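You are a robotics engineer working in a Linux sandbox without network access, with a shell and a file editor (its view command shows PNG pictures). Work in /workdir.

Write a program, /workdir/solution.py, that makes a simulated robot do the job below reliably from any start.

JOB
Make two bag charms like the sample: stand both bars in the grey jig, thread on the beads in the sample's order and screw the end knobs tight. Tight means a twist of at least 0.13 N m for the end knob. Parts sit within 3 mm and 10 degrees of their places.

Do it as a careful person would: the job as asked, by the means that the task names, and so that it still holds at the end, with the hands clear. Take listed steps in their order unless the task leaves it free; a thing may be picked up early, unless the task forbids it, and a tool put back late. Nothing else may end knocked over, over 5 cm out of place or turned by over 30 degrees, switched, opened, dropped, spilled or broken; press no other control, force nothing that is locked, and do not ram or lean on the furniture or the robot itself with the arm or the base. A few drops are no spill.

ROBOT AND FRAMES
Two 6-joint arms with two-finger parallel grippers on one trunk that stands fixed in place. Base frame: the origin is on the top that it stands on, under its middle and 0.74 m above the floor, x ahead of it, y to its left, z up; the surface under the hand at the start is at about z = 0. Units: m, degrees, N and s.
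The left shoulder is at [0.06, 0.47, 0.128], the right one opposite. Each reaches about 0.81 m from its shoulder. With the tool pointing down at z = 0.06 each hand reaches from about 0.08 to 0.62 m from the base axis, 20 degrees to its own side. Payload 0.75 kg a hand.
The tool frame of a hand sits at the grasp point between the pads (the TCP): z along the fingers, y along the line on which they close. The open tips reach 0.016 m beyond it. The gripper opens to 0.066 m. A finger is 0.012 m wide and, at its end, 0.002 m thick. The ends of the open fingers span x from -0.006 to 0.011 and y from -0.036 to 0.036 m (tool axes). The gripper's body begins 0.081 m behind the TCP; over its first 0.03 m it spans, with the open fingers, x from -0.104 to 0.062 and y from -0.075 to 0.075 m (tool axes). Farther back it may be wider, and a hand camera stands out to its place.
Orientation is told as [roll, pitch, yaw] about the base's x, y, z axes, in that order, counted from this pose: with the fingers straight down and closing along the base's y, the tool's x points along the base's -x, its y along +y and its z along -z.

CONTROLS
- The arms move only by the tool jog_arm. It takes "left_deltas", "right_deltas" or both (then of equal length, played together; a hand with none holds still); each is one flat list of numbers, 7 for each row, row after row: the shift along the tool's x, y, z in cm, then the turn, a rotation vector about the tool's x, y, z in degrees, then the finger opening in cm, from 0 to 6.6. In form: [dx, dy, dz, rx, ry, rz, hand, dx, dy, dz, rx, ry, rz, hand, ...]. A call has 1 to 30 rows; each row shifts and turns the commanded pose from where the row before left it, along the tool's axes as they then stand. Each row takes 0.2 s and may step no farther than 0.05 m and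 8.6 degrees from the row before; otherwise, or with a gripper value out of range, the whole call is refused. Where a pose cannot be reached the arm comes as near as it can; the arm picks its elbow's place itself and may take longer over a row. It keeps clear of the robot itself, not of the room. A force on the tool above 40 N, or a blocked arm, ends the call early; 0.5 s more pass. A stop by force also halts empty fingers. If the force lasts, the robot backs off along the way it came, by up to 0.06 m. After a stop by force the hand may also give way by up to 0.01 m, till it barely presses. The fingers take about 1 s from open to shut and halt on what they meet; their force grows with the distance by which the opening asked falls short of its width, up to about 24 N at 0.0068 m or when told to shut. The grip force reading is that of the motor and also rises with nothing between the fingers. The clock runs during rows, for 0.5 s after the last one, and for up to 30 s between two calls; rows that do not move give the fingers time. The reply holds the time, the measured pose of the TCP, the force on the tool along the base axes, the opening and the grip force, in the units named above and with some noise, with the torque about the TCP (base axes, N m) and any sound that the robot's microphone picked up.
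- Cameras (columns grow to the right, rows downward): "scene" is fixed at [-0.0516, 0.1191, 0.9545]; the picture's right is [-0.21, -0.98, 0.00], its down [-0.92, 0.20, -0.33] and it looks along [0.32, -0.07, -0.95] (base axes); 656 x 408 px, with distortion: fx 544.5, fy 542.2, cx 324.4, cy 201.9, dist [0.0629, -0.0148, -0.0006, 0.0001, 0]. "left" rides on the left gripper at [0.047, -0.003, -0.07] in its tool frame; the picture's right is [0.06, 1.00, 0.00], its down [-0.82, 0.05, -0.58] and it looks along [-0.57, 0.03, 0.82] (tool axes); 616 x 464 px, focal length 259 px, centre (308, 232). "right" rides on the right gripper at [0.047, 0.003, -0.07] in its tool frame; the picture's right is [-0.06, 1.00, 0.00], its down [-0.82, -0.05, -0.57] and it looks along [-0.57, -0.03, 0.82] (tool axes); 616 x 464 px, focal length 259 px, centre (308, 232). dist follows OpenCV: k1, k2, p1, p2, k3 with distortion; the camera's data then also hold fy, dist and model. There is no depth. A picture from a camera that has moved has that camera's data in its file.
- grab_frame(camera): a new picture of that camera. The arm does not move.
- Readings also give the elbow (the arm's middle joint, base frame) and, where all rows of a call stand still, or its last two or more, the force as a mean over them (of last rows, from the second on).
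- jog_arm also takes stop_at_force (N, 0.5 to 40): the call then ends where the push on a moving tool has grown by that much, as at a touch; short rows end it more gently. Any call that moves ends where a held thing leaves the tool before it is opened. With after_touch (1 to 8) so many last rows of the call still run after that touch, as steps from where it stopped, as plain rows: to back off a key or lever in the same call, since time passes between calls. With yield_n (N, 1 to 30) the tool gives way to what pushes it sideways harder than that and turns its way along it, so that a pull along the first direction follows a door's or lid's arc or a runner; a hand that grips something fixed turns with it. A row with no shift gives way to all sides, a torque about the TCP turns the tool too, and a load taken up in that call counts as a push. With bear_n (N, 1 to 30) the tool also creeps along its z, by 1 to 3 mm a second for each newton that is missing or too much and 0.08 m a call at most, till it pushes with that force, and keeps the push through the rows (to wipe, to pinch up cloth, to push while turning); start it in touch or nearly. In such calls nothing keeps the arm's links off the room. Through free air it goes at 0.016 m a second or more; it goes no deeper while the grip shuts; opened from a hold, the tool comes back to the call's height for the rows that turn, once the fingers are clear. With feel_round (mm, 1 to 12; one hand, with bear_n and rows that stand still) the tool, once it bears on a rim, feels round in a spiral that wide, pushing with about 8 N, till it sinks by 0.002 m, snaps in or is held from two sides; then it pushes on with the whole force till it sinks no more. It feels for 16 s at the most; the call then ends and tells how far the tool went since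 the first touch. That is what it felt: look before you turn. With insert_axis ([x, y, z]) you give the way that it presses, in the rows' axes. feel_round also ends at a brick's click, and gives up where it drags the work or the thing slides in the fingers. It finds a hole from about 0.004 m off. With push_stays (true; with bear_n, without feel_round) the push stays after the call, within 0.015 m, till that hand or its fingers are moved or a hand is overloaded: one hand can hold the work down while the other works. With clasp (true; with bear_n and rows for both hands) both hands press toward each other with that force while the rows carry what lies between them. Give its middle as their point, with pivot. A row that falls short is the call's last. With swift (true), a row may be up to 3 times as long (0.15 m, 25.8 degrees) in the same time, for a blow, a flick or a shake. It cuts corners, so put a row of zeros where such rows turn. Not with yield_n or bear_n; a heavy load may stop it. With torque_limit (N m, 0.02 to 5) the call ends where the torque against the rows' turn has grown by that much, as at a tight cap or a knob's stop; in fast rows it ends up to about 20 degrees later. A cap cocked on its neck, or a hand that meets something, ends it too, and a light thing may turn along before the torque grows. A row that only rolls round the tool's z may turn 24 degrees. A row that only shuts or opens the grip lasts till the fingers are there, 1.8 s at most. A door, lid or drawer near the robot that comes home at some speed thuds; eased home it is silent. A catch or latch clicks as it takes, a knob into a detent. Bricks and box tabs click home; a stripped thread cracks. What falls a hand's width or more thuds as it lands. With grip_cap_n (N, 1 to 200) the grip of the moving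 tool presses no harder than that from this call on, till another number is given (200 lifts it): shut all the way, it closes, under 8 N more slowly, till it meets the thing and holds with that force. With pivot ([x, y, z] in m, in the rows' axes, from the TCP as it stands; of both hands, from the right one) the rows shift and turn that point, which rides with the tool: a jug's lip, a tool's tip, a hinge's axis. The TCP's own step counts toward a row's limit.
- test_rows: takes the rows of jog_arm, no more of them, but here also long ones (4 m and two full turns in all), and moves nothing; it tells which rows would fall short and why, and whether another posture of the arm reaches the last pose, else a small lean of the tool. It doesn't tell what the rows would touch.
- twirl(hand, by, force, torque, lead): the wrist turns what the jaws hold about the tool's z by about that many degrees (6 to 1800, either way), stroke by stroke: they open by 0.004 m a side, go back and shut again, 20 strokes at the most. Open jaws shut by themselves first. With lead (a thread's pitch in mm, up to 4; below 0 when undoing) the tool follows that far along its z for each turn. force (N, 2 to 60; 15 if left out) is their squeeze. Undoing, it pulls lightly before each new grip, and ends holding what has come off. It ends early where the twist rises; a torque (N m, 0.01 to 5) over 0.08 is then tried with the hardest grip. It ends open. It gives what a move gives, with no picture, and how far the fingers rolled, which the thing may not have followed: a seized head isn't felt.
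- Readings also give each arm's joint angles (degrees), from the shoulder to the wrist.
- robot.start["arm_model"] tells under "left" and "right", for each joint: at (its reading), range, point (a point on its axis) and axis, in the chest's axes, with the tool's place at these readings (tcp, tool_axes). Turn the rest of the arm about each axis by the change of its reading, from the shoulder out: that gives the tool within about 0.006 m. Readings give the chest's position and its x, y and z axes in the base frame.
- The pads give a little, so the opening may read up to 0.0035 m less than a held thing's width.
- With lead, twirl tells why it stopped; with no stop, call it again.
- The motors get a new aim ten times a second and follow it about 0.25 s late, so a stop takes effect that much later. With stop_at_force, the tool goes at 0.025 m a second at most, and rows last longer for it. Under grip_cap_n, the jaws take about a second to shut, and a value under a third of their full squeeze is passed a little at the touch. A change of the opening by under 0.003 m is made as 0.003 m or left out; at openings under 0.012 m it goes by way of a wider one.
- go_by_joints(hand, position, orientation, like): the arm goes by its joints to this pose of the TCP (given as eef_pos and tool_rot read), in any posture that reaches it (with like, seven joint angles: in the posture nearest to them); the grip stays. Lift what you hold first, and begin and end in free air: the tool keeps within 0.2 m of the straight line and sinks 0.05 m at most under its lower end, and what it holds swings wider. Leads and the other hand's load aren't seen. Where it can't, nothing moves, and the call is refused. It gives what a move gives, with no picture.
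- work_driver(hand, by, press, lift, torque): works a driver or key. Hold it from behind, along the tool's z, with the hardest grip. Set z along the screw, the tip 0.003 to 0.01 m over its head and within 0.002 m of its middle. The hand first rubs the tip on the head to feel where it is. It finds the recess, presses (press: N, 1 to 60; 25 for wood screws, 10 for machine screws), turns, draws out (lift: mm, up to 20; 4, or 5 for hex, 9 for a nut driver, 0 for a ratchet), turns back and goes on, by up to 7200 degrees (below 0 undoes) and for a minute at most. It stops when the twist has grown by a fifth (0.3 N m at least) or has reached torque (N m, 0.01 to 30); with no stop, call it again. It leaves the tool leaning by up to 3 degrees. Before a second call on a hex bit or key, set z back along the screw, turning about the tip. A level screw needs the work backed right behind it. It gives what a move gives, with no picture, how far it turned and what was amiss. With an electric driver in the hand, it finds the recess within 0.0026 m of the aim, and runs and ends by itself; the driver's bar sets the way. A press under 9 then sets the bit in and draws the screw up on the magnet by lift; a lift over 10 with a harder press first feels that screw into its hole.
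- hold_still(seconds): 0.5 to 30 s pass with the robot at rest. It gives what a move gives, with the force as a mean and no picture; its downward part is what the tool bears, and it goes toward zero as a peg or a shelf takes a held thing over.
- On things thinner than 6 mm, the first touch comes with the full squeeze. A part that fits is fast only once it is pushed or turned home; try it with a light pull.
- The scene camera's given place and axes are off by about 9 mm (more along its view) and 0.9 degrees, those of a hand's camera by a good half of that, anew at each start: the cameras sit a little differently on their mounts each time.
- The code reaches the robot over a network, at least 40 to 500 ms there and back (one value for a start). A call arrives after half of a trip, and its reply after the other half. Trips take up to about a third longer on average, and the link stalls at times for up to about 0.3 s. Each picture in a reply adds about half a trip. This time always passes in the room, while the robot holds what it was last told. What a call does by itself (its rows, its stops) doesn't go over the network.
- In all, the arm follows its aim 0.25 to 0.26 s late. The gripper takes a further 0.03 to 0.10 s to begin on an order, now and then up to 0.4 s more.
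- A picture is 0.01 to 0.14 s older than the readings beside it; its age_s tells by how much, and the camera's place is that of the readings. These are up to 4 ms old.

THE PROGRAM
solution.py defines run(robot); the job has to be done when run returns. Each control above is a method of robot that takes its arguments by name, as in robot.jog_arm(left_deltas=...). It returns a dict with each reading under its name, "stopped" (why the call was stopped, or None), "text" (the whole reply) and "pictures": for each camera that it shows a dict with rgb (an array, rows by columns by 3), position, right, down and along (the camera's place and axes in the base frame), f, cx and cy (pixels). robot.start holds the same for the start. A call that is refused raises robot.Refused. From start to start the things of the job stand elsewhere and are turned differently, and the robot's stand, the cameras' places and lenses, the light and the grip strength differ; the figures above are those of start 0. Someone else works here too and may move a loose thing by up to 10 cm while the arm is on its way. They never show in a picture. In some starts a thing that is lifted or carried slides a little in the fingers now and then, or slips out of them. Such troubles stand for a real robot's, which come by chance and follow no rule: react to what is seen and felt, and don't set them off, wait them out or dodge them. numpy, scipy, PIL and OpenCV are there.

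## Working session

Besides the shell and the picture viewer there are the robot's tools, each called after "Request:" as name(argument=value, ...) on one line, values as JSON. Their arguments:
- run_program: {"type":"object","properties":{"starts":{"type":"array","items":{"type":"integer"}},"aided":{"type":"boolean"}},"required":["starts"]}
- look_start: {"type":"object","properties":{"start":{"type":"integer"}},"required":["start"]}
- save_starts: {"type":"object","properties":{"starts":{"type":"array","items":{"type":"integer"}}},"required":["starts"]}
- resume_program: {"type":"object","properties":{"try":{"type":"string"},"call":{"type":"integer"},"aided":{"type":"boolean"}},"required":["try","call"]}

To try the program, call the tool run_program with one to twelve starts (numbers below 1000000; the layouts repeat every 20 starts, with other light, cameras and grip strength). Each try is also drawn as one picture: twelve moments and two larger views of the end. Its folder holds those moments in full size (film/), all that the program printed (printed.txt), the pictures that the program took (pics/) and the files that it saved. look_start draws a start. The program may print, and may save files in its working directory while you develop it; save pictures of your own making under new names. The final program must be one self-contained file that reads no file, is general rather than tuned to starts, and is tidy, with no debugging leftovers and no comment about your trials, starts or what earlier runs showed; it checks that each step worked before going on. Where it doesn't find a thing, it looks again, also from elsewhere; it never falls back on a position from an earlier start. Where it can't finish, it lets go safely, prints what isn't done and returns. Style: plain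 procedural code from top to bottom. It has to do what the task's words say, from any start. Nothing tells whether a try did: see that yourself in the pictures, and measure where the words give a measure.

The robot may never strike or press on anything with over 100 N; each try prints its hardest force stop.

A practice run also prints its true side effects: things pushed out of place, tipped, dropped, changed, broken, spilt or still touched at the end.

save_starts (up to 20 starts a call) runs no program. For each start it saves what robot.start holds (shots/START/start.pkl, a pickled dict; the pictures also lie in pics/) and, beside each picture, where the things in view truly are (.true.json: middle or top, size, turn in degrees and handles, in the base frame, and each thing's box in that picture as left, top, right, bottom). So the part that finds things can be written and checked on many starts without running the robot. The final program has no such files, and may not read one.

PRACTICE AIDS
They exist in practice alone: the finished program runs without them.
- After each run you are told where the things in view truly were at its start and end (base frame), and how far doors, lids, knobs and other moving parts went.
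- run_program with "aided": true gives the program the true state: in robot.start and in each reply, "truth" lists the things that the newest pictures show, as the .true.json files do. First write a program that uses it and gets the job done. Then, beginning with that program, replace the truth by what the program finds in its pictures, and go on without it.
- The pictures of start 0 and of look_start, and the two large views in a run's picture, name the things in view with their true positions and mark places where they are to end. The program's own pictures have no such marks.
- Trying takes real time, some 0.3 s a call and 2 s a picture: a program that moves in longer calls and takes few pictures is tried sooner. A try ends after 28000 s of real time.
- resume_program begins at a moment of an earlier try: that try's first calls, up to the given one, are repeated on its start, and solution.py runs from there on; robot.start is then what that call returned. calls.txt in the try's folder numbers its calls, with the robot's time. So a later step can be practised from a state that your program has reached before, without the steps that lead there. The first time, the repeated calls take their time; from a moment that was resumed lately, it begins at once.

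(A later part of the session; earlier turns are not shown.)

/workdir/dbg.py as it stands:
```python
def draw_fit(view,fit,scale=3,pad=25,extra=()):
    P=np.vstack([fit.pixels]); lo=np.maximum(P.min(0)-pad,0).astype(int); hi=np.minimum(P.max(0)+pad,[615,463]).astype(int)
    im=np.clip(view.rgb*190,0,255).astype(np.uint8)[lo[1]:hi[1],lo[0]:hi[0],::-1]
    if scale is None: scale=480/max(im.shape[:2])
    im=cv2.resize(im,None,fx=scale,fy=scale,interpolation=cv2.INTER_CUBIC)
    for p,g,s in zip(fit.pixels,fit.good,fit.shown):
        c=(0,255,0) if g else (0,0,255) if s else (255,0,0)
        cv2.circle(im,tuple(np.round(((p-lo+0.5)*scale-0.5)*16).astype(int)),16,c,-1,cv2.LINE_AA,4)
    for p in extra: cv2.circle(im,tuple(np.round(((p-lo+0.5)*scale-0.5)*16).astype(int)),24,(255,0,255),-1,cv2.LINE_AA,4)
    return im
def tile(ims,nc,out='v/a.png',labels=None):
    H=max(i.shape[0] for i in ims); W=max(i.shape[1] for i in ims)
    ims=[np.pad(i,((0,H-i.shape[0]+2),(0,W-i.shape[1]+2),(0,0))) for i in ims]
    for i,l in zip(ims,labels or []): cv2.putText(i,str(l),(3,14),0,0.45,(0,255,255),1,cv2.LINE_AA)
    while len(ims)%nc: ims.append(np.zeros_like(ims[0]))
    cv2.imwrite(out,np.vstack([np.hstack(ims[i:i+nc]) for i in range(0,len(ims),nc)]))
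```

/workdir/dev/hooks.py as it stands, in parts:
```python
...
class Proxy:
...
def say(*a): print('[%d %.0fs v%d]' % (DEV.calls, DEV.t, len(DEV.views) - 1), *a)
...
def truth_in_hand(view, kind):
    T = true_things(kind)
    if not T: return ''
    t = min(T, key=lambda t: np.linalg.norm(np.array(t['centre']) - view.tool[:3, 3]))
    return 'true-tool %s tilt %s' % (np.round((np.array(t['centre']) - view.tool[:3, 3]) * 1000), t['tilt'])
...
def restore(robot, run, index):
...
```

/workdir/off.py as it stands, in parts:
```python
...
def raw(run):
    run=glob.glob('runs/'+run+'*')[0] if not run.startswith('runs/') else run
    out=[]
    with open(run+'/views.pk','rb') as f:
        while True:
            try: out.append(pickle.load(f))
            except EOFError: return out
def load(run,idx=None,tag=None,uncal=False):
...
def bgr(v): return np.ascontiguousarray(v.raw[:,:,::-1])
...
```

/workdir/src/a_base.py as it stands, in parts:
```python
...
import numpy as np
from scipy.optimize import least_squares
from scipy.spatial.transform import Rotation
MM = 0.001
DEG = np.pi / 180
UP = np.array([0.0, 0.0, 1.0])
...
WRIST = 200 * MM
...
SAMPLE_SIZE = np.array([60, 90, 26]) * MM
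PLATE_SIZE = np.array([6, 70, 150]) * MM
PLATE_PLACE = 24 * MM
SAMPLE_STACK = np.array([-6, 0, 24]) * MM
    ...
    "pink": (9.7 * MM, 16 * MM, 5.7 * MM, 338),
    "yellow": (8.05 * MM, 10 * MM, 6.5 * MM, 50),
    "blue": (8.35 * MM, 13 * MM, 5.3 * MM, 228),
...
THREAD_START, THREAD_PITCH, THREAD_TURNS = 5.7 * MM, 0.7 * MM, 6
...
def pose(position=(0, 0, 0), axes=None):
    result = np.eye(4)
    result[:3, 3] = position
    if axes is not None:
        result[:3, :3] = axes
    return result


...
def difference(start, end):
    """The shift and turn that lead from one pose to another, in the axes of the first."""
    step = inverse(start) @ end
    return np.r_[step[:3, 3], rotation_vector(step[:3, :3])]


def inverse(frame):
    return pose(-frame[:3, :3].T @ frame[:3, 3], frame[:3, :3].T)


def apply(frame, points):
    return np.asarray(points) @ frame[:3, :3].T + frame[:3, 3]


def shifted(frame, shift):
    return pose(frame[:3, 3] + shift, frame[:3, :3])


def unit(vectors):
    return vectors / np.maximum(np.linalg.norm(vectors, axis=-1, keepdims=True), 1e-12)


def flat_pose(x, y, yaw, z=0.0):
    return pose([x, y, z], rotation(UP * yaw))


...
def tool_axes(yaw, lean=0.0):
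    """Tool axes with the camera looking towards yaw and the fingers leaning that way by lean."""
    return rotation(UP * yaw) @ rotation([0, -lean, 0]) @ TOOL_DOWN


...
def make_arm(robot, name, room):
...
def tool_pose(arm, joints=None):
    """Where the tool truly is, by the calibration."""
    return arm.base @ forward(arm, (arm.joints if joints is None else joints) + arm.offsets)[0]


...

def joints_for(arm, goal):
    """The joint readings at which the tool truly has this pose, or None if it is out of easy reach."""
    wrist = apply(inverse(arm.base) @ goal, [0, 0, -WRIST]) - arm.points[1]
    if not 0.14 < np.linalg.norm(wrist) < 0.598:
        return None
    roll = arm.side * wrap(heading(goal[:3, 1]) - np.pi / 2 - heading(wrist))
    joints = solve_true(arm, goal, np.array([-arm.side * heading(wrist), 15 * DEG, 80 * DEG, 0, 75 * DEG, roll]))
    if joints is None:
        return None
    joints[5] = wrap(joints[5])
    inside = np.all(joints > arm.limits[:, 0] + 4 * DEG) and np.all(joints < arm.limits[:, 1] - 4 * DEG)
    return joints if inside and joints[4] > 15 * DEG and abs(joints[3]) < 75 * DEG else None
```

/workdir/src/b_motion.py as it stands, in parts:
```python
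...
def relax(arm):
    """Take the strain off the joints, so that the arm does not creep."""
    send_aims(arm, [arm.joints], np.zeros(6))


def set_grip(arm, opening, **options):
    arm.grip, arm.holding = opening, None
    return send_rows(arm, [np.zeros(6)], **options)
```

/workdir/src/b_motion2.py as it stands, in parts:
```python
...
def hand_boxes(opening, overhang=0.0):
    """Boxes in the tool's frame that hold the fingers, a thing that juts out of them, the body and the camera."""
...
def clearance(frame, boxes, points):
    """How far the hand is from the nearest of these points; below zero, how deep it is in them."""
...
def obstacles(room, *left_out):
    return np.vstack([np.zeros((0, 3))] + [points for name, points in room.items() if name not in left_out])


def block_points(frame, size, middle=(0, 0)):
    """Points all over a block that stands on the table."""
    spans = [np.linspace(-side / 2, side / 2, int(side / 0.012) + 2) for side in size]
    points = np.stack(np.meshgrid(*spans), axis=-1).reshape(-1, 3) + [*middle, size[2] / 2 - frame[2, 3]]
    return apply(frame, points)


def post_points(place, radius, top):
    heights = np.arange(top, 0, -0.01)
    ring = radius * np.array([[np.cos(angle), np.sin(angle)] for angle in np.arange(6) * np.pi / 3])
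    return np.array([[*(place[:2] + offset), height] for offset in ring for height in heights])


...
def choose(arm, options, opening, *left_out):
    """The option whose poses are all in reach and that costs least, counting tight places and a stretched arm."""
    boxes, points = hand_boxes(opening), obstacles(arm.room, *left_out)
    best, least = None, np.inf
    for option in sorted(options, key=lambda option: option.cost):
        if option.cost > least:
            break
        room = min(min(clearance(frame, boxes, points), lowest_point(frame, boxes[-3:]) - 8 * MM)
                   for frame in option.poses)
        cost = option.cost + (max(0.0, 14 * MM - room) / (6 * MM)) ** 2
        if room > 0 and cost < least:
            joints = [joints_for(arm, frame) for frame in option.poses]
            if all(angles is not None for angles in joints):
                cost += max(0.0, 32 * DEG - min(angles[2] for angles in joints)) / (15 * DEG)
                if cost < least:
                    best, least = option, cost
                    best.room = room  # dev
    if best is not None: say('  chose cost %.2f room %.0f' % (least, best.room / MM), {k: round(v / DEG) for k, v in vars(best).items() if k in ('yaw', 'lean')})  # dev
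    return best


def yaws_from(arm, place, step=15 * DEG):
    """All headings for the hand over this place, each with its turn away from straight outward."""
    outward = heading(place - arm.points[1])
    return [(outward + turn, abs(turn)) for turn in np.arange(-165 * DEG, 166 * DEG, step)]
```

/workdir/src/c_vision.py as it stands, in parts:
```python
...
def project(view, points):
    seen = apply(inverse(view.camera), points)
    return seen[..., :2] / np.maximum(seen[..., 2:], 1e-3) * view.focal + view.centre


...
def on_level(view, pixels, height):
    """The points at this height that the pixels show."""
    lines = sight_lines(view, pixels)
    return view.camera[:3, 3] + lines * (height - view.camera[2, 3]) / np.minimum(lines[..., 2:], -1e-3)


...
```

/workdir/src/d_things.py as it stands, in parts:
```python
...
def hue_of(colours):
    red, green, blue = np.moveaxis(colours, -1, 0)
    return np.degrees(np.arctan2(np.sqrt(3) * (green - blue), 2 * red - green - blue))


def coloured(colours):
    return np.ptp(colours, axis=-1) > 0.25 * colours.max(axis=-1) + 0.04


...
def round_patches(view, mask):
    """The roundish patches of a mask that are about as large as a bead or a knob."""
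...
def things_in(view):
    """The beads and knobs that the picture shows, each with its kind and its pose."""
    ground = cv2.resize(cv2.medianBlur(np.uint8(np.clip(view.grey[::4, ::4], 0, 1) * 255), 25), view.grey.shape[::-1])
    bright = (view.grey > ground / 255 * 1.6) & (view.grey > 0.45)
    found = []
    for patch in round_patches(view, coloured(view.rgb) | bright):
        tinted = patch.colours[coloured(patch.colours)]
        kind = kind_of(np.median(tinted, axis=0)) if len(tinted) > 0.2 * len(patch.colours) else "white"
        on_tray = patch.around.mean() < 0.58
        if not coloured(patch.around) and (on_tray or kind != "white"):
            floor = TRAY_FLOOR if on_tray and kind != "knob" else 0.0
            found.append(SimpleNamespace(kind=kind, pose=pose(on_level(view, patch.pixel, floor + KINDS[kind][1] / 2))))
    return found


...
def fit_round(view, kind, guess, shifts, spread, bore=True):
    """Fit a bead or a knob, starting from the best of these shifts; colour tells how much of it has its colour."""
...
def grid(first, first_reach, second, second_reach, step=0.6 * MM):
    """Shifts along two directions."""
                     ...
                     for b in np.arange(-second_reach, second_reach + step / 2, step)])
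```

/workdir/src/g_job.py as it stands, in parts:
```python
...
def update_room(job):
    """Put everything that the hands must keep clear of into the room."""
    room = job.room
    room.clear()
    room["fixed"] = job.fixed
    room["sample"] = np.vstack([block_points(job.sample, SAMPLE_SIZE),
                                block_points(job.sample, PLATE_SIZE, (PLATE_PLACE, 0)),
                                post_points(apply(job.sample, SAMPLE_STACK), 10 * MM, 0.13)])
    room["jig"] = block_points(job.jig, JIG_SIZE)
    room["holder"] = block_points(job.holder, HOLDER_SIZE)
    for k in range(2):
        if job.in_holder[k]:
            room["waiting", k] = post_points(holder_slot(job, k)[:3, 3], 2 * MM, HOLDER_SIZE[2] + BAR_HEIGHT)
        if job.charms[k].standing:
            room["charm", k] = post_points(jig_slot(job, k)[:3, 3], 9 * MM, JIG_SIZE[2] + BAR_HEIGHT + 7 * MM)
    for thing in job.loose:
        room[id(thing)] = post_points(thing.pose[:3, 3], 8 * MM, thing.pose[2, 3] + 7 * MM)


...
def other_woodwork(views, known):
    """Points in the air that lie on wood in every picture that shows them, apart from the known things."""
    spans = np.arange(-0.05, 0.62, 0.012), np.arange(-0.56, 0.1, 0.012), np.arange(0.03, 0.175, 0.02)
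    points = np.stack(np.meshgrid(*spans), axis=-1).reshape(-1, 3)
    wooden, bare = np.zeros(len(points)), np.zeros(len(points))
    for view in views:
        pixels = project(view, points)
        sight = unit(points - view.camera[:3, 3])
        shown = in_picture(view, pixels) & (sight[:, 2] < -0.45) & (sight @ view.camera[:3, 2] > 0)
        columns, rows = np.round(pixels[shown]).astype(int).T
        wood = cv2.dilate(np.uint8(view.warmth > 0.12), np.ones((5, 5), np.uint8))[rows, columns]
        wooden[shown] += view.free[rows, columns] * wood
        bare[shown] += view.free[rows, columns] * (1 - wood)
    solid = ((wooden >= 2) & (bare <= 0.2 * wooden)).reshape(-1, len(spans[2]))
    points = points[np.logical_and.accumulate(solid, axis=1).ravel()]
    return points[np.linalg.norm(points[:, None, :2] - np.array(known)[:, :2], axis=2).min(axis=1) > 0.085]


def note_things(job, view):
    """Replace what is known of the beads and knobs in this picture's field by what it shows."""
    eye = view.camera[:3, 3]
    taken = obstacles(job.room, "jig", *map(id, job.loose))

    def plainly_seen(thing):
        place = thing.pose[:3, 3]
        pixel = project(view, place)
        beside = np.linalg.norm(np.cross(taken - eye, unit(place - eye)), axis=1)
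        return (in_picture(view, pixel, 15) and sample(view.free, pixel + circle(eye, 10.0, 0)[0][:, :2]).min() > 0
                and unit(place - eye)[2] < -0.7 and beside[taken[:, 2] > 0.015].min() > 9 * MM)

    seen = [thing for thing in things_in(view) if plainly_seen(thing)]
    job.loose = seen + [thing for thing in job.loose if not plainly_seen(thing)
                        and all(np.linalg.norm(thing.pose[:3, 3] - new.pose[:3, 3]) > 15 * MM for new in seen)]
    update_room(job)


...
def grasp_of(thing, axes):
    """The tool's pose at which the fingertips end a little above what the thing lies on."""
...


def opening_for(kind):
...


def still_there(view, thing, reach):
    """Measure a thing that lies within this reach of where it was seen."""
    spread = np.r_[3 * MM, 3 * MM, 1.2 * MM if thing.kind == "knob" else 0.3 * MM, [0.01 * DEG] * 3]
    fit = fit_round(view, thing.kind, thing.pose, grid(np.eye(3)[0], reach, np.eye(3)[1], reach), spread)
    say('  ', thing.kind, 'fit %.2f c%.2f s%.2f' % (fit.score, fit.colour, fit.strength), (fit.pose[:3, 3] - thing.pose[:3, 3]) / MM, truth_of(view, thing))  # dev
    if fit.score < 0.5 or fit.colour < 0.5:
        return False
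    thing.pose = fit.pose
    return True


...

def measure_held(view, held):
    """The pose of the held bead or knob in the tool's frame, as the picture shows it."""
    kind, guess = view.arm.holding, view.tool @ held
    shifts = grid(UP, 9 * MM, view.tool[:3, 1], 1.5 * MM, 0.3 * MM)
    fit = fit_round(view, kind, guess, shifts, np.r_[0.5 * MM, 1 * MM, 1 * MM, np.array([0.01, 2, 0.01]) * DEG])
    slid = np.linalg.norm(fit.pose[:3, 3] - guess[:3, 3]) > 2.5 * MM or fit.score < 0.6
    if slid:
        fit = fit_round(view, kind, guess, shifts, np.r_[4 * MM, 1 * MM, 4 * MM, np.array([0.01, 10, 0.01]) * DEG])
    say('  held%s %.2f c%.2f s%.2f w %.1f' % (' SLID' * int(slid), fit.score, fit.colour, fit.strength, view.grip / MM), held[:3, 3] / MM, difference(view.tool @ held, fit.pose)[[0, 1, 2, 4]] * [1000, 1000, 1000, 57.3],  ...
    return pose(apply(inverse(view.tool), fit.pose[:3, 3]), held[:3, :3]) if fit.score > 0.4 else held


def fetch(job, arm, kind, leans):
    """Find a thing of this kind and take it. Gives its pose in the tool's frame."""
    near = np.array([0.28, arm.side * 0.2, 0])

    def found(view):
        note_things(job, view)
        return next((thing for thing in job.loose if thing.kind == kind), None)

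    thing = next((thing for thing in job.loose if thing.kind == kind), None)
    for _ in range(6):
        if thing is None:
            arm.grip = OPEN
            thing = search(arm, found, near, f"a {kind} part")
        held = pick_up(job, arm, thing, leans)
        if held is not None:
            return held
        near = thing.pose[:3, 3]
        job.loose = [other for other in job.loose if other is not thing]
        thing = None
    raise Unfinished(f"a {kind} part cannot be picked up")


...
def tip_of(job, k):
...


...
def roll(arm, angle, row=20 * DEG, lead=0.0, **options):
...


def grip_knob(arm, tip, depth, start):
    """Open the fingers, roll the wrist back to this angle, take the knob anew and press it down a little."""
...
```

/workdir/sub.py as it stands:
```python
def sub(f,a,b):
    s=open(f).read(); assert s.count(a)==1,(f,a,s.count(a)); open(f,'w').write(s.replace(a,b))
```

```bash
cd /workdir && for r in 016 017 018 020 022 023 024 028 029 030 031; do echo "== $r $(wc -l < runs/${r}_start3/printed.txt)"; done; cut -c1-150 runs/020_start3/printed.txt | head -70
```

```text
== 016 38
== 017 17
== 018 25
== 020 23
== 022 36
== 023 3
== 024 9
== 028 4
== 029 2
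== 030 2
== 031 2
0 roll -99.7 Tz 0.04 w 0.0138  [268, -58, 57] y-58.0 t1 [268, -58, 104] y-174.0 t1taken 
90 roll -11.3 Tz 0.19 w 0.0138  [267, -59, 57] y-60.0 t0 [267, -58, 104] y99.0 t0taken 
110 roll 8.9 Tz 0.17 w 0.0138  [267, -59, 57] y-60.0 t0 [267, -59, 104] y89.0 t0taken 
130 roll 29.1 Tz 0.12 w 0.0138  [267, -59, 57] y-60.0 t0 [267, -58, 104] y85.0 t0taken 
150 roll 49.7 Tz 0.09 w 0.0135  [267, -59, 57] y-59.0 t0 [267, -59, 104] y77.0 t0taken 
170 roll 69.5 Tz 0.04 w 0.0135  [267, -59, 57] y-59.0 t0 [268, -59, 104] y58.0 t0taken 
190 roll 89.5 Tz 0.06 w 0.0138  [268, -59, 57] y-59.0 t0 [268, -58, 104] y39.0 t0taken 
210 roll 109.9 Tz 0.02 w 0.0138  [268, -58, 57] y-59.0 t0 [268, -58, 104] y19.0 t0taken 
230 roll 129.8 Tz 0.04 w 0.0138  [268, -58, 57] y-59.0 t1 [268, -58, 104] y0.0 t0taken 
250 roll 149.7 Tz 0.01 w 0.0138  [268, -58, 57] y-59.0 t1 [268, -58, 104] y-20.0 t1taken 
again roll -30.6 Tz 0.04 w 0.014  [267, -59, 57] y-59.0 t0 [267, -59, 103] y-75.0 t0taken 
again roll 29.4 Tz 0.09 w 0.014  [267, -59, 57] y-59.0 t0 [267, -59, 103] y-134.0 t0taken 
again roll 89.0 Tz 0.13 w 0.0138  [267, -59, 57] y-60.0 t0 [268, -59, 103] y-175.0 t0taken 
again roll 149.7 Tz 0.05 w 0.0 stopped in row 6 (right hand): the held thing left the tool; the commanded pose is now the measured one [267, -64, 57] 
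again roll -31.5 Tz 0.15 w 0.014  [267, -60, 57] y-60.0 t2 [266, -62, 103] y-175.0 t2taken 
again roll 29.0 Tz 0.12 w 0.0138  [267, -59, 57] y-60.0 t1 [266, -60, 103] y-174.0 t1taken 
again roll 88.6 Tz 0.13 w 0.0138  [267, -58, 57] y-60.0 t2 [266, -57, 103] y-175.0 t2taken 
again roll 148.7 Tz 0.14 w 0.014  [266, -58, 57] y-60.0 t3 [265, -56, 103] y-175.0 t3taken 
pull roll 149.1 Tz 0.07 w 0.014  [266, -59, 58] y-59.0 t2 [265, -58, 104] y-174.0 t2taken 
pull roll 149.2 Tz 0.07 w 0.014  [266, -59, 64] y-59.0 t2 [265, -58, 110] y-174.0 t2taken 
pull roll 149.5 Tz 0.00 w 0.014  [266, -58, 71] y-60.0 t2 [265, -57, 117] y-174.0 t2taken 
open roll 149.6 Tz -0.01 w 0.04  [263, -59, 120] y-173.0 t0taken 
still roll 149.6 Tz 0.03 w 0.04   
```

```bash
cd /workdir && grep -n "wood\|Not fin" runs/032_start5/printed.txt | cut -c1-400; python off.py 032_start5 | tail -14; cat > t41.py <<'E'
from off import *
R=raw('032_start5'); n=len(R)
print(R[-1]['job']['sample'])
V=load('032_start5',[11,12,13]+list(range(n-10,n)))
for v in V.values(): print(v.index,v.camera[:3,3],project(v,np.array([.456,-.053,.008])),[(t.kind,(t.pose[:3,3]/MM).round().tolist()) for t in things_in(v) if t.kind=='knob'])
K=[12,n-10,n-9,n-8,n-4,n-3]
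tile([cv2.resize(bgr(V[k]),None,fx=.7,fy=.7,interpolation=cv2.INTER_AREA) for k in K],3,labels=K)
E
python t41.py
```

```text
2:[31 47s v14] wood 230 white(282,133,9) pink(293,89,12) blue(237,119,11) white(340,100,9) blue(328,141,11) teal(316,183,11) red(272,170,12) teal(261,212,11) pink(227,159,12) yellow(216,200,9) knob(397,-186,8) purple(304,225,11)
372:Not finished: a knob part is not to be seen
125 486 right persist/screw_knob/fetch/pick_up
126 491 right persist/screw_knob/fetch/pick_up
127 494 right persist/screw_knob/fetch/pick_up
128 497 right make_charms/persist/screw_knob/set_on_bar
129 611 right screw_knob/fetch/search/look_from_above
130 613 right screw_knob/fetch/search/look_from_above
131 615 right screw_knob/fetch/search/look_from_above
132 617 right screw_knob/fetch/search/look_from_above
133 619 right screw_knob/fetch/search/look_from_above
134 621 right screw_knob/fetch/search/look_from_above
135 623 right screw_knob/fetch/search/look_from_above
136 625 right screw_knob/fetch/search/look_from_above
137 627 right screw_knob/fetch/search/look_from_above
138 629 right screw_knob/fetch/search/look_from_above
[[ 0.99 -0.14  0.    0.39]
 [ 0.14  0.99  0.   -0.05]
 [ 0.    0.    1.    0.03]
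 [ 0.    0.    0.    1.  ]]
11 [ 0.26 -0.17  0.28] [243.08 291.19] [('knob', [398.0, -187.0, 8.0])]
12 [ 0.35 -0.1   0.26] [264.68 177.98] []
13 [ 0.34 -0.32  0.28] [449.78 294.61] []
129 [ 0.27 -0.22  0.28] [289.57 317.26] [('knob', [463.0, -54.0, 8.0]), ('knob', [98.0, 61.0, 8.0]), ('knob', [150.0, -24.0, 8.0])]
130 [ 0.24 -0.27  0.28] [319.71 337.96] [('knob', [462.0, -55.0, 8.0])]
131 [ 0.25 -0.12  0.28] [194.35 263.66] [('knob', [137.0, -93.0, 8.0])]
132 [ 0.38 -0.27  0.27] [443.59 273.1 ] []
133 [ 0.37 -0.13  0.27] [304.54 209.8 ] [('knob', [464.0, -53.0, 8.0])]
134 [ 0.11 -0.28  0.28] [148.59 346.86] [('knob', [209.0, -6.0, 8.0])]
135 [ 0.11 -0.12  0.28] [ 40.85 249.58] []
136 [ 0.23 -0.04  0.28] [ 94.15 120.82] []
137 [ 0.33 -0.06  0.27] [198.09  90.36] []
138 [ 0.11 -0.01  0.27] [-76.54  80.52] []
```

View /workdir/v/a.png

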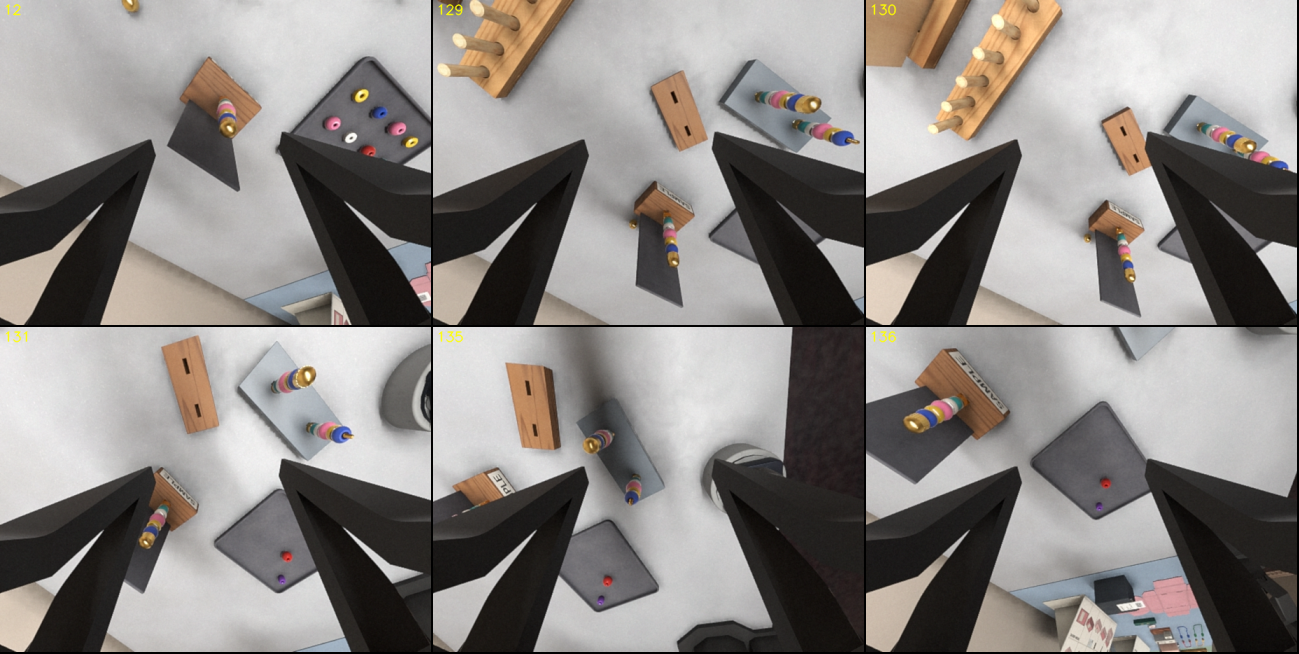

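```bash
cd /workdir && ls shots | tr '\n' ' '; ls shots/5 shots/5/pics; python - <<'E'
import json,glob
for f in glob.glob('shots/5/pics/*scene*.true.json')+glob.glob('shots/5/*scene*.true.json'):
    d=json.load(open(f)); T=d if isinstance(d,list) else d.get('things',d)
    for t in T: 
        if 'bead' not in t['name']: print({k:v for k,v in t.items() if k!='box'})
E
```

```text
0 1 10 11 12 13 14 15 16 17 18 19 2 3 4 5 6 7 8 9 shots/5:
pics
start.pkl

shots/5/pics:
000_left.json
000_left.png
000_left.true.json
000_right.json
000_right.png
000_right.true.json
000_scene.json
000_scene.png
000_scene.true.json
{'name': 'charm bar', 'centre': [0.27, -0.13, 0.055], 'size': [0.014, 0.014, 0.098], 'yaw': -108.0, 'tilt': 0, 'foot_top_z': [0.006, 0.104]}
{'name': 'charm bar', 'centre': [0.255, -0.178, 0.055], 'size': [0.014, 0.014, 0.098], 'yaw': -108.0, 'tilt': 0, 'foot_top_z': [0.006, 0.104]}
{'name': 'end knob', 'centre': [0.456, -0.053, 0.008], 'size': [0.015, 0.015, 0.016], 'yaw': 30.0, 'tilt': 0, 'foot_top_z': [0.0, 0.016]}
{'name': 'end knob', 'centre': [0.391, -0.187, 0.008], 'size': [0.015, 0.015, 0.016], 'yaw': -110.0, 'tilt': 0, 'foot_top_z': [0.0, 0.016]}
{'name': 'sample charm', 'centre': [0.385, -0.046, 0.075], 'size': [0.09, 0.06, 0.15], 'yaw': -81.0, 'tilt': 0, 'foot_top_z': [0.0, 0.15]}
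```

```bash
cd /workdir && cat > t43.py <<'E'
from off import *
def layout(s):
    T={}
    for cam in ('scene','left','right'):
        d=json.load(open(f'shots/{s}/pics/000_{cam}.true.json')); d=d if isinstance(d,list) else d.get('things',d)
        for t in d: T[(t['name'],tuple(t['centre']))]=t
    return list(T.values())
V=load('032_start4',range(1,15)); j4=raw('032_start4')[86]['job']
WOOD=other_woodwork(list(V.values()),[j4['holder'][:3,3],j4['sample'][:3,3]]); WOOD=WOOD[WOOD[:,1]<-0.25]
def make_job(s):
    T=layout(s); start=pickle.load(open(f'shots/{s}/start.pkl','rb')); robot=SimpleNamespace(start=start)
    job=SimpleNamespace(room={},loose=[],in_holder=[False,False])
    job.left,job.right=make_arm(robot,'left',job.room),make_arm(robot,'right',job.room)
    job.charms=[SimpleNamespace(standing=True,beads=[],closed=False) for _ in range(2)]
    g=lambda n:[t for t in T if t['name']==n]
    def fr(n,z,d=0):
        t=g(n); return flat_pose(*t[0]['centre'][:2],(t[0]['yaw']+d)*DEG,z) if t else flat_pose(2,2,0,z)
    job.jig=fr('beading jig',.024); job.holder=fr('bar holder',.022); job.sample=fr('sample charm',.026,90)
    job.fixed=np.vstack([WOOD,post_points(np.zeros(3), 0.03, 0.5), post_points(np.zeros(3), 0.055, 0.08)])
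    job.loose=[SimpleNamespace(kind='knob' if 'knob' in t['name'] else t['name'].split()[0],pose=pose(t['centre'])) for t in T if t['name'].endswith((' bead','knob'))]
    update_room(job); job.T=T; return job
if __name__=='__main__':
  for s in range(20):
    job=make_job(s); out=[]
    for thing in job.loose:
        if thing.kind!='knob': continue
        res=[]
        for arm in (job.right,job.left):
          r=[]
          for lean in np.radians([0,12,-12,24,-24,36,-36]):
            options=[SimpleNamespace(cost=0.3*off,poses=[grasp_of(thing,tool_axes(yaw,lean)),shifted(grasp_of(thing,tool_axes(yaw,lean)),UP*.04)]) for yaw,off in yaws_from(arm,thing.pose[:3,3])]
            p=choose(arm,options,opening_for('knob'),id(thing))
            r.append('-' if p is None else '%d'%(min(clearance(f,hand_boxes(opening_for('knob')),obstacles(job.room,id(thing))) for f in p.poses)/MM))
          res.append(','.join(r))
        out.append('%s R %s L %s'%((thing.pose[:2,3]/MM).round(),*res))
    print(s,' | '.join(out))
E
python t43.py
```

```text
0 [ 334. -214.] R 29,21,26,17,22,27,20 L -,-,-,-,-,-,- | [ 401. -242.] R 14,22,35,22,39,19,41 L -,-,-,-,-,-,-
1 [213. -80.] R -,4,5,12,13,13,2 L -,3,3,12,12,16,5 | [ 373. -252.] R 16,13,13,18,37,11,59 L -,-,-,-,-,-,-
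2 [ 264. -144.] R 12,11,15,22,14,23,13 L -,-,-,-,-,-,- | [ 371. -300.] R -,3,-,20,9,12,12 L -,-,-,-,-,-,-
3 [ 368. -206.] R 40,28,32,12,13,40,40 L -,-,-,-,-,-,- | [ 255. -311.] R -,2,2,17,12,18,21 L -,-,-,-,-,-,-
4 [ 325. -111.] R 12,17,12,25,12,39,11 L -,-,-,17,13,17,12 | [ 189. -261.] R 14,13,23,14,27,28,36 L -,-,-,-,-,-,-
5 [456. -53.] R -,-,-,-,-,-,15 L -,-,-,-,-,-,- | [ 391. -187.] R 13,20,13,30,13,32,13 L -,-,-,-,-,-,-
6 [ 390. -151.] R 69,53,82,37,65,15,86 L -,-,-,-,-,25,36 | [ 287. -186.] R 60,48,53,29,41,47,25 L -,-,-,-,-,12,2
7 [268. -66.] R 7,8,23,20,28,18,28 L 8,8,8,8,8,13,11 | [ 116. -108.] R 20,28,23,38,27,45,24 L 22,18,31,25,1,3,-
8 [305. -96.] R 9,8,16,18,21,32,24 L -,2,-,-,-,-,- | [ 403. -153.] R 18,18,18,17,18,29,18 L -,-,-,-,-,-,-
9 [ 253. -221.] R 29,26,21,28,21,28,20 L -,-,-,-,-,-,- | [ 341. -147.] R 11,11,11,15,24,29,14 L -,-,-,-,-,-,-
10 [ 278. -160.] R 25,21,28,17,31,19,31 L -,-,-,4,4,22,33 | [ 281. -218.] R 18,15,13,11,13,23,15 L -,-,-,-,-,-,-
11 [362.  50.] R -,15,15,15,28,15,32 L 18,18,18,18,40,19,47 | [ 299. -194.] R 58,42,73,20,66,42,60 L -,-,-,-,-,55,16
12 [ 247. -172.] R 7,7,20,14,19,21,10 L -,-,-,-,-,8,2 | [ 200. -290.] R 9,11,14,16,18,12,12 L -,-,-,-,-,-,-
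13 [161. -94.] R 12,8,22,34,18,38,23 L 10,8,8,17,-,-,- | [ 261. -288.] R 4,9,12,23,20,26,24 L -,-,-,-,-,-,-
14 [ 383. -104.] R 10,7,17,19,13,39,13 L -,-,-,7,12,14,7 | [ 306. -316.] R -,0,-,15,6,16,14 L -,-,-,-,-,-,-
15 [ 246. -198.] R 19,38,38,25,32,43,26 L -,-,-,-,-,-,- | [ 326. -271.] R 7,10,18,15,15,16,20 L -,-,-,-,-,-,-
16 [ 247. -163.] R 25,26,15,41,12,47,21 L -,-,-,5,-,17,- | [ 247. -292.] R 2,9,14,12,13,14,18 L -,-,-,-,-,-,-
17 [ 383. -102.] R -,-,11,13,13,20,20 L -,-,-,-,-,-,- | [ 211. -131.] R 15,17,15,32,25,43,19 L -,14,-,9,9,9,9
18 [173. -94.] R 23,23,23,29,23,58,22 L 31,31,11,26,22,22,17 | [  36. -264.] R 100,98,94,90,63,100,28 L -,-,-,-,-,-,-
19 [ 288. -150.] R 5,7,18,15,13,29,25 L -,-,-,-,-,-,- | [ 327. -283.] R 2,7,11,17,20,19,27 L -,-,-,-,-,-,-
```

```bash
cd /workdir && cat > t44.py <<'E'
from off import *
for run in ['032_start1','032_start2','032_start4','032_start5','032_start6','032_start7','027_start3','015_start0']:
    V=load(run,tag='calibrate'); V.update(load(run,tag='look_from_above')); S={'yellow bead':[],'end knob':[]}
    for v in V.values():
        if not v.truth: continue
        for p in round_patches(v,coloured(v.rgb)):
            at=on_level(v,p.pixel,.009); t=min(v.truth,key=lambda t:np.linalg.norm(np.array(t['centre'])-at))
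            if t['name'] in S and np.linalg.norm(np.array(t['centre'])-at)<.02:
                c=p.colours[coloured(p.colours)]; m=np.median(c,axis=0); S[t['name']].append([hue_of(m),m[0],m[1],hue_of(c[c[:,1]>np.percentile(c[:,1],70)].mean(0))])
    for k,s in S.items():
        if s: s=np.array(s); print(run,k,len(s),'hue',np.percentile(s[:,0],[0,50,100]),'R',np.percentile(s[:,1],[0,50,100]),'G',np.percentile(s[:,2],[0,50,100]),'hb',np.percentile(s[:,3],[0,50,100]))
E
python t44.py
```

```text
032_start1 yellow bead 12 hue [40.67 47.81 54.57] R [0.43 0.91 1.08] G [0.33 0.81 0.95] hb [41.66 49.94 59.62]
032_start1 end knob 36 hue [36.45 39.63 42.57] R [0.67 0.77 0.88] G [0.56 0.64 0.72] hb [35.71 39.68 44.39]
032_start2 yellow bead 21 hue [42.6  46.62 50.71] R [0.8  0.97 1.19] G [0.65 0.82 1.  ] hb [44.76 49.37 51.84]
032_start2 end knob 29 hue [34.9  38.85 40.6 ] R [0.68 0.79 0.87] G [0.56 0.65 0.73] hb [34.08 38.46 41.54]
032_start4 yellow bead 25 hue [42.19 46.41 48.68] R [0.66 1.03 1.25] G [0.52 0.87 1.07] hb [42.02 48.25 51.65]
032_start4 end knob 44 hue [35.8  38.67 40.37] R [0.7  0.83 0.91] G [0.54 0.69 0.75] hb [38.12 39.58 42.63]
032_start5 yellow bead 31 hue [46.18 48.77 53.43] R [0.84 0.98 1.19] G [0.74 0.86 1.04] hb [45.82 51.32 55.13]
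032_start5 end knob 29 hue [32.98 36.81 38.88] R [0.47 0.77 0.87] G [0.38 0.63 0.75] hb [34.05 37.11 39.35]
032_start6 yellow bead 29 hue [42.58 45.8  49.37] R [0.78 1.   1.15] G [0.64 0.85 1.  ] hb [44.17 47.84 53.75]
032_start6 end knob 27 hue [35.63 37.68 40.53] R [0.73 0.8  0.94] G [0.57 0.65 0.77] hb [35.12 37.95 40.18]
032_start7 yellow bead 24 hue [41.42 44.37 46.65] R [0.89 1.01 1.13] G [0.73 0.82 0.95] hb [44.14 45.23 46.05]
032_start7 end knob 36 hue [35.49 38.32 40.35] R [0.75 0.8  0.89] G [0.61 0.66 0.73] hb [36.69 39.1  42.08]
015_start0 yellow bead 28 hue [44.92 47.52 52.69] R [0.86 0.97 1.2 ] G [0.74 0.84 1.01] hb [46.09 51.44 57.37]
015_start0 end knob 27 hue [36.76 38.37 40.56] R [0.64 0.81 0.9 ] G [0.54 0.65 0.75] hb [36.13 38.21 40.03]
```

```bash
cd /workdir && cp -r src src_bak3 && cat > p1.py <<'E'
from sub import sub
A,B,B2,C,D,G=['src/'+f for f in ('a_base.py','b_motion.py','b_motion2.py','c_vision.py','d_things.py','g_job.py')]
sub(A,'from scipy.optimize import','from scipy import ndimage\nfrom scipy.optimize import')
sub(A,'''def joints_for(arm, goal):
    """The joint readings at which the tool truly has this pose, or None if it is out of easy reach."""''','''def joints_for(arm, goal, spare=0.0):
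    """The joint readings at which the tool truly has this pose, or None unless it is in reach with this to spare."""''')
sub(A,'if not 0.14 < np.linalg.norm(wrist) < 0.598:','if not 0.14 + spare < np.linalg.norm(wrist) < 0.602 - spare:')
sub(A,'''    inside = np.all(joints > arm.limits[:, 0] + 4 * DEG) and np.all(joints < arm.limits[:, 1] - 4 * DEG)
    return joints if inside and joints[4] > 15 * DEG and abs(joints[3]) < 75 * DEG else None''',
'''    margins = np.r_[joints - arm.limits[:, 0], arm.limits[:, 1] - joints, joints[4] - 11 * DEG, 79 * DEG - abs(joints[3])]
    return joints if margins.min() > 2.5 * DEG + spare / WRIST else None''')
sub(B2,'joints = [joints_for(arm, frame) for frame in option.poses]','joints = [joints_for(arm, frame, 8 * MM) for frame in option.poses]')
sub(G,'''    solid = ((wooden >= 2) & (bare <= 0.2 * wooden)).reshape(-1, len(spans[2]))
    points = points[np.logical_and.accumulate(solid, axis=1).ravel()]
''','''    solid = ((wooden >= 2) & (bare <= 0.2 * wooden)).reshape(len(spans[1]), len(spans[0]), -1)
    pieces = ndimage.label(np.logical_and.accumulate(solid, axis=2), np.ones((3, 3, 3)))[0].ravel()
    points = points[(pieces > 0) & (np.bincount(pieces)[pieces] > 8)]
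''')
sub(G,'''    room["sample"] = np.vstack([block_points(job.sample, SAMPLE_SIZE),
                                block_points(job.sample, PLATE_SIZE, (PLATE_PLACE, 0)),
                                post_points(apply(job.sample, SAMPLE_STACK), 10 * MM, 0.13)])
''','''    room["sample stand"] = np.vstack([block_points(job.sample, SAMPLE_SIZE),
                                      block_points(job.sample, PLATE_SIZE, (PLATE_PLACE, 0))])
    room["sample"] = post_points(apply(job.sample, SAMPLE_STACK), 10 * MM, 0.13)
''')
sub(G,'obstacles(job.room, "jig", *map(id, job.loose))','obstacles(job.room, "jig", "sample stand", *map(id, job.loose))')
sub(A,'"yellow": (8.05 * MM, 10 * MM, 6.5 * MM, 50)','"yellow": (8.05 * MM, 10 * MM, 6.5 * MM, 48)')
sub(D,'''        on_tray = patch.around.mean() < 0.58
''','''        on_tray = patch.around.mean() < 0.58
        if kind in ("yellow", "knob"):
            kind = "yellow" if hue_of(np.median(tinted, axis=0)) > (40 if on_tray else 45) else "knob"
''')
sub(G,'''    spread = np.r_[3 * MM, 3 * MM, 1.2 * MM if thing.kind == "knob" else 0.3 * MM, [0.01 * DEG] * 3]
''','''    spread = np.r_[3 * MM, 3 * MM, 0.05 * MM, [0.01 * DEG] * 3]
''')
s=open(G).read(); a=s.index('def measure_held(view'); b=s.index('def fetch(')
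s=s[:a]+'''def measure_held(view, held):
    """The pose of the held bead or knob in the tool's frame, as the picture shows it.

    The picture tells the line of sight to the thing well and its distance badly. So the thing is put on that
    line, at the nearest point; if that is far off, at the point that a slide up or down would lead to.
    """
    kind, guess = view.arm.holding, view.tool @ held
    shifts = grid(UP, 9 * MM, view.tool[:3, 1], 1.5 * MM, 0.3 * MM)
    fit = fit_round(view, kind, guess, shifts, np.r_[2 * MM, 1 * MM, 2 * MM, np.array([0.01, 3, 0.01]) * DEG])
    if fit.score < 0.4:
        say('  held ?? %.2f' % fit.score)  # dev
        return held
    sight, change = unit(fit.pose[:3, 3] - view.camera[:3, 3]), fit.pose[:3, 3] - guess[:3, 3]
    slid = abs(np.cross(change, sight) @ view.tool[:3, 1]) > 1.6 * MM
    weighted = sight * [1, 1, 0.06 if slid else 1]
    change = change - sight * (change @ weighted) / (sight @ weighted)
    say('  held%s %.2f c%.2f s%.2f w %.1f' % (' SLID' * int(slid), fit.score, fit.colour, fit.strength, view.grip / MM), held[:3, 3] / MM, guess[:3, :3].T @ change / MM, 'fit', difference(view.tool @ held, fit.pose)[[0, 1, 2, 4]] * [1000, 1000, 1000, 57.3], truth_in_hand(view, kind))  # dev
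    return pose(apply(inverse(view.tool), guess[:3, 3] + change), held[:3, :3])


'''+s[b:]
open(G,'w').write(s)
E
python p1.py && cat > dev/e7.py <<'E'

def yaws(arm):
    T = arm.robot.r.grab_frame(camera='right').get('truth') or []
    near = lambda n: min((t for t in T if n in t['name']), key=lambda t: np.linalg.norm(t['centre'] - tool_pose(arm)[:3, 3]), default=None)
    k, b = near('knob'), near('charm bar')
    return 'knob z%d y%d t%s bar %s w %.1f' % (round(k['centre'][2] * 1000), k['yaw'], k['tilt'], b and b['yaw'], arm.width / MM)
def run(robot):
    robot = Proxy(robot)
    job = restore(robot, '032_start6', 110); arm = job.right; arm.lead = np.zeros(6); arm.grip = 0; arm.holding = None
    k = int(np.argmin([np.linalg.norm(tip_of(job, k) - tool_pose(arm)[:3, 3]) for k in range(2)]))
    tip = tip_of(job, k); depth = THREAD_START + THREAD_TURNS * THREAD_PITCH
    def stroke(tag, angle, row, **o):
        grip_knob(arm, tip, depth, -30 * DEG); arm.holding = None
        a = arm.joints[5]; r = roll(arm, angle * DEG, row * DEG + 1e-6, **o)
        if r['stopped']: arm.lead = np.zeros(6)
        print('   ', tag, angle, row, o, 'rolled %.0f' % ((arm.joints[5] - a) / DEG), 'Tz', r['right_torque'][2], 'STOP' if r['stopped'] else '', end=' ')
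        relax(arm); set_grip(arm, 26 * MM); print(yaws(arm))
    print(yaws(arm))
    for variant in ([(30, 15), (30, 15), (30, 15)], [(30, 4), (30, 4), (30, 4)], [(30, 5, .13), (30, 5, .13), (30, 5, .14), (30, 5, .15)], [(40, 20), (23, 23), (23, 23)], [(45, 8, .13), (25, 8, .13), (25, 8, .13)]):
        for v in variant: stroke('v', v[0], v[1], **({'torque_limit': v[2]} if len(v) > 2 else {}))
        stroke('back', -140, 15)
        stroke('long', 220, 15, torque_limit=0.1)
E
./build.sh dev/e7.py
```

```text
(no output)
```

Request:
resume_program(try="032_start6", call=504, aided=true)

```text
start 6: the program ran to its end; ended at 967 s after 296 calls; force stops 0; side effects: none; picture: runs/033_start6/film.png
truly, at the start (base frame, m): beading jig middle [0.2, -0.014, 0.012], turned 117.0 degrees; charm bar middle [0.166, -0.137, 0.055], turned -99.0 degrees; teal bead middle [0.436, 0.14, 0.011], turned 76.0 degrees; white bead middle [0.416, 0.056, 0.009], turned 76.0 degrees; pink bead middle [0.346, 0.162, 0.012], turned 76.0 degrees; yellow bead middle [0.326, 0.078, 0.009], turned 76.0 degrees; blue bead middle [0.336, 0.12, 0.011], turned 76.0 degrees; charm bar middle [0.158, -0.186, 0.055], turned -99.0 degrees; teal bead middle [0.401, 0.193, 0.011], turned 76.0 degrees; white bead middle [0.381, 0.109, 0.009], turned 76.0 degrees; pink bead middle [0.371, 0.067, 0.012], turned 76.0 degrees; yellow bead middle [0.357, 0.203, 0.009], turned 76.0 degrees; blue bead middle [0.426, 0.098, 0.011], turned 76.0 degrees; end knob middle [0.39, -0.151, 0.008], turned 60.0 degrees; end knob middle [0.287, -0.186, 0.008], turned -125.0 degrees; red bead middle [0.391, 0.151, 0.012], turned 76.0 degrees
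truly, at the end (base frame, m): beading jig middle [0.2, -0.014, 0.012], turned 117.0 degrees; charm bar middle [0.184, 0.017, 0.057], turned -63.0 degrees; teal bead middle [0.183, 0.018, 0.04], turned 39.0 degrees; white bead middle [0.183, 0.018, 0.052], turned -18.0 degrees; pink bead middle [0.184, 0.018, 0.065], turned 65.0 degrees; yellow bead middle [0.216, -0.045, 0.078], turned -140.0 degrees; blue bead middle [0.184, 0.018, 0.089], turned 52.0 degrees; charm bar middle [0.216, -0.045, 0.057], turned -63.0 degrees; teal bead middle [0.216, -0.045, 0.04], turned 76.0 degrees; white bead middle [0.216, -0.045, 0.052], turned 110.0 degrees; pink bead middle [0.215, -0.045, 0.065], turned -149.0 degrees; yellow bead middle [0.184, 0.017, 0.078], turned 50.0 degrees; blue bead middle [0.216, -0.045, 0.089], turned 61.0 degrees; end knob middle [0.39, -0.151, 0.008], turned 60.0 degrees; end knob middle [0.216, -0.045, 0.104], turned -123.0 degrees; bar holder middle [0.161, -0.166, 0.011], turned -98.0 degrees
Tz -0.04 STOP knob z104 y-118 t0 bar -62.0 w 25.9
[162 842s v-1]  regrip miss out/side/up [-0.16  0.17 -0.53] rot [0.  0.2 0. ] Fz -3.9 w 25.9
    v 40 20 {} rolled 39 Tz 0.09  knob z104 y-132 t0 bar -65.0 w 25.9
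[173 854s v-1]  regrip miss out/side/up [-0.68 -0.07 -0.58] rot [ 0.3  0.3 -0.2] Fz -0.6 w 25.9
   [call 176 stopped: stopped in row 1 (right hand): the held thing left the tool; the commanded pose is now the measured one]
    v 23 23 {} rolled 23 Tz 0.0 STOP knob z104 y-130 t0 bar -63.0 w 25.9
[185 867s v-1]  regrip miss out/side/up [ 0.52 -0.01 -0.97] rot [ 0.1 -0.2 -0. ] Fz 3.4 w 25.9
    v 23 23 {} rolled 22 Tz 0.11  knob z104 y-134 t0 bar -65.0 w 25.9
[197 879s v-1]  regrip miss out/side/up [-1.69  0.29 -1.72] rot [-0.2  0.5  0.4] Fz -0.5 w 25.9
    back -140 15 {} rolled -139 Tz -0.04  knob z104 y-5 t0 bar -63.0 w 26.6
[209 893s v-1]  regrip miss out/side/up [-0.25  1.01 -1.29] rot [-0.4  0.2  0.1] Fz 2.3 w 26.6
   [call 212 stopped: stopped in row 9 (right hand): the torque grew by the amount asked; the commanded pose is now the measured one]
    long 220 15 {'torque_limit': 0.1} rolled 116 Tz -0.07 STOP knob z104 y-119 t0 bar -63.0 w 25.9
[221 909s v-1]  regrip miss out/side/up [ 0.81  0.06 -0.3 ] rot [-0.1 -0.1  0. ] Fz -3.2 w 25.9
   [call 224 stopped: stopped in row 6 (right hand): the torque grew by the amount asked; the commanded pose is now the measured one]
    v 45 8 {'torque_limit': 0.13} rolled 34 Tz 0.02 STOP knob z104 y-128 t0 bar -65.0 w 25.9
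[232 922s v-1]  regrip miss out/side/up [-0.32  0.03 -0.51] rot [-0.2 -0.1  0. ] Fz -0.5 w 25.9
   [call 235 stopped: stopped in row 4 (right hand): the torque grew by the amount asked; the commanded pose is now the measured one]
    v 25 8 {'torque_limit': 0.13} rolled 20 Tz 0.03 STOP knob z104 y-129 t0 bar -65.0 w 25.6
[241 932s v-1]  regrip miss out/side/up [-0.4   0.13 -1.08] rot [-0.1 -0.  -0.2] Fz -2.8 w 25.6
    v 25 8 {'torque_limit': 0.13} rolled 24 Tz 0.2  knob z104 y-132 t0 bar -65.0 w 25.6
[253 946s v-1]  regrip miss out/side/up [0.25 1.63 0.11] rot [-0.2  0.1 -0.2] Fz -2.3 w 25.6
    back -140 15 {} rolled -140 Tz 0.0  knob z104 y-3 t0 bar -60.0 w 25.6
[264 960s v-1]  regrip miss out/side/up [-0.49 -0.46  0.24] rot [-0.1  0.  -0.2] Fz -2.0 w 25.6
   [call 267 stopped: stopped in row 9 (right hand): the torque grew by the amount asked; the commanded pose is now the measured one]
    long 220 15 {'torque_limit': 0.1} rolled 121 Tz -0.03 STOP knob z104 y-123 t0 bar -63.0 w 25.9
```

```bash
cd /workdir && grep -v "regrip\|\[call" runs/033_start6/printed.txt | cut -c1-200
```

```text
knob z104 y-117 t0 bar -63.0 w 14.0
    v 30 15 {} rolled 29 Tz 0.22  knob z104 y-131 t0 bar -65.0 w 25.9
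    v 30 15 {} rolled 29 Tz 0.09  knob z104 y-133 t0 bar -65.0 w 25.9
    v 30 15 {} rolled 29 Tz 0.14  knob z104 y-134 t0 bar -65.0 w 25.9
    back -140 15 {} rolled -139 Tz 0.01  knob z104 y-1 t0 bar -60.0 w 25.9
    long 220 15 {'torque_limit': 0.1} rolled 120 Tz -0.02 STOP knob z104 y-120 t0 bar -63.0 w 25.9
    v 30 4 {} rolled 29 Tz 0.14  knob z104 y-128 t0 bar -65.0 w 25.6
    v 30 4 {} rolled 29 Tz 0.13  knob z104 y-131 t0 bar -65.0 w 25.9
    v 30 4 {} rolled 29 Tz 0.13  knob z104 y-134 t0 bar -65.0 w 25.6
    back -140 15 {} rolled -140 Tz 0.01  knob z104 y-4 t0 bar -61.0 w 25.6
    long 220 15 {'torque_limit': 0.1} rolled 138 Tz 0.0 STOP knob z104 y-134 t0 bar -64.0 w 25.9
    v 30 5 {'torque_limit': 0.13} rolled 29 Tz 0.13  knob z104 y-138 t0 bar -65.0 w 25.6
    v 30 5 {'torque_limit': 0.13} rolled 8 Tz -0.01 STOP knob z104 y-138 t0 bar -65.0 w 25.9
    v 30 5 {'torque_limit': 0.14} rolled 7 Tz 0.01 STOP knob z104 y-138 t0 bar -64.0 w 25.9
    v 30 5 {'torque_limit': 0.15} rolled 29 Tz 0.11  knob z104 y-141 t0 bar -65.0 w 25.9
    back -140 15 {} rolled -139 Tz 0.0  knob z104 y-20 t0 bar -61.0 w 25.9
    long 220 15 {'torque_limit': 0.1} rolled 100 Tz -0.04 STOP knob z104 y-118 t0 bar -62.0 w 25.9
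    v 40 20 {} rolled 39 Tz 0.09  knob z104 y-132 t0 bar -65.0 w 25.9
    v 23 23 {} rolled 23 Tz 0.0 STOP knob z104 y-130 t0 bar -63.0 w 25.9
    v 23 23 {} rolled 22 Tz 0.11  knob z104 y-134 t0 bar -65.0 w 25.9
    back -140 15 {} rolled -139 Tz -0.04  knob z104 y-5 t0 bar -63.0 w 26.6
    long 220 15 {'torque_limit': 0.1} rolled 116 Tz -0.07 STOP knob z104 y-119 t0 bar -63.0 w 25.9
    v 45 8 {'torque_limit': 0.13} rolled 34 Tz 0.02 STOP knob z104 y-128 t0 bar -65.0 w 25.9
    v 25 8 {'torque_limit': 0.13} rolled 20 Tz 0.03 STOP knob z104 y-129 t0 bar -65.0 w 25.6
    v 25 8 {'torque_limit': 0.13} rolled 24 Tz 0.2  knob z104 y-132 t0 bar -65.0 w 25.6
    back -140 15 {} rolled -140 Tz 0.0  knob z104 y-3 t0 bar -60.0 w 25.6
    long 220 15 {'torque_limit': 0.1} rolled 121 Tz -0.03 STOP knob z104 y-123 t0 bar -63.0 w 25.9
```

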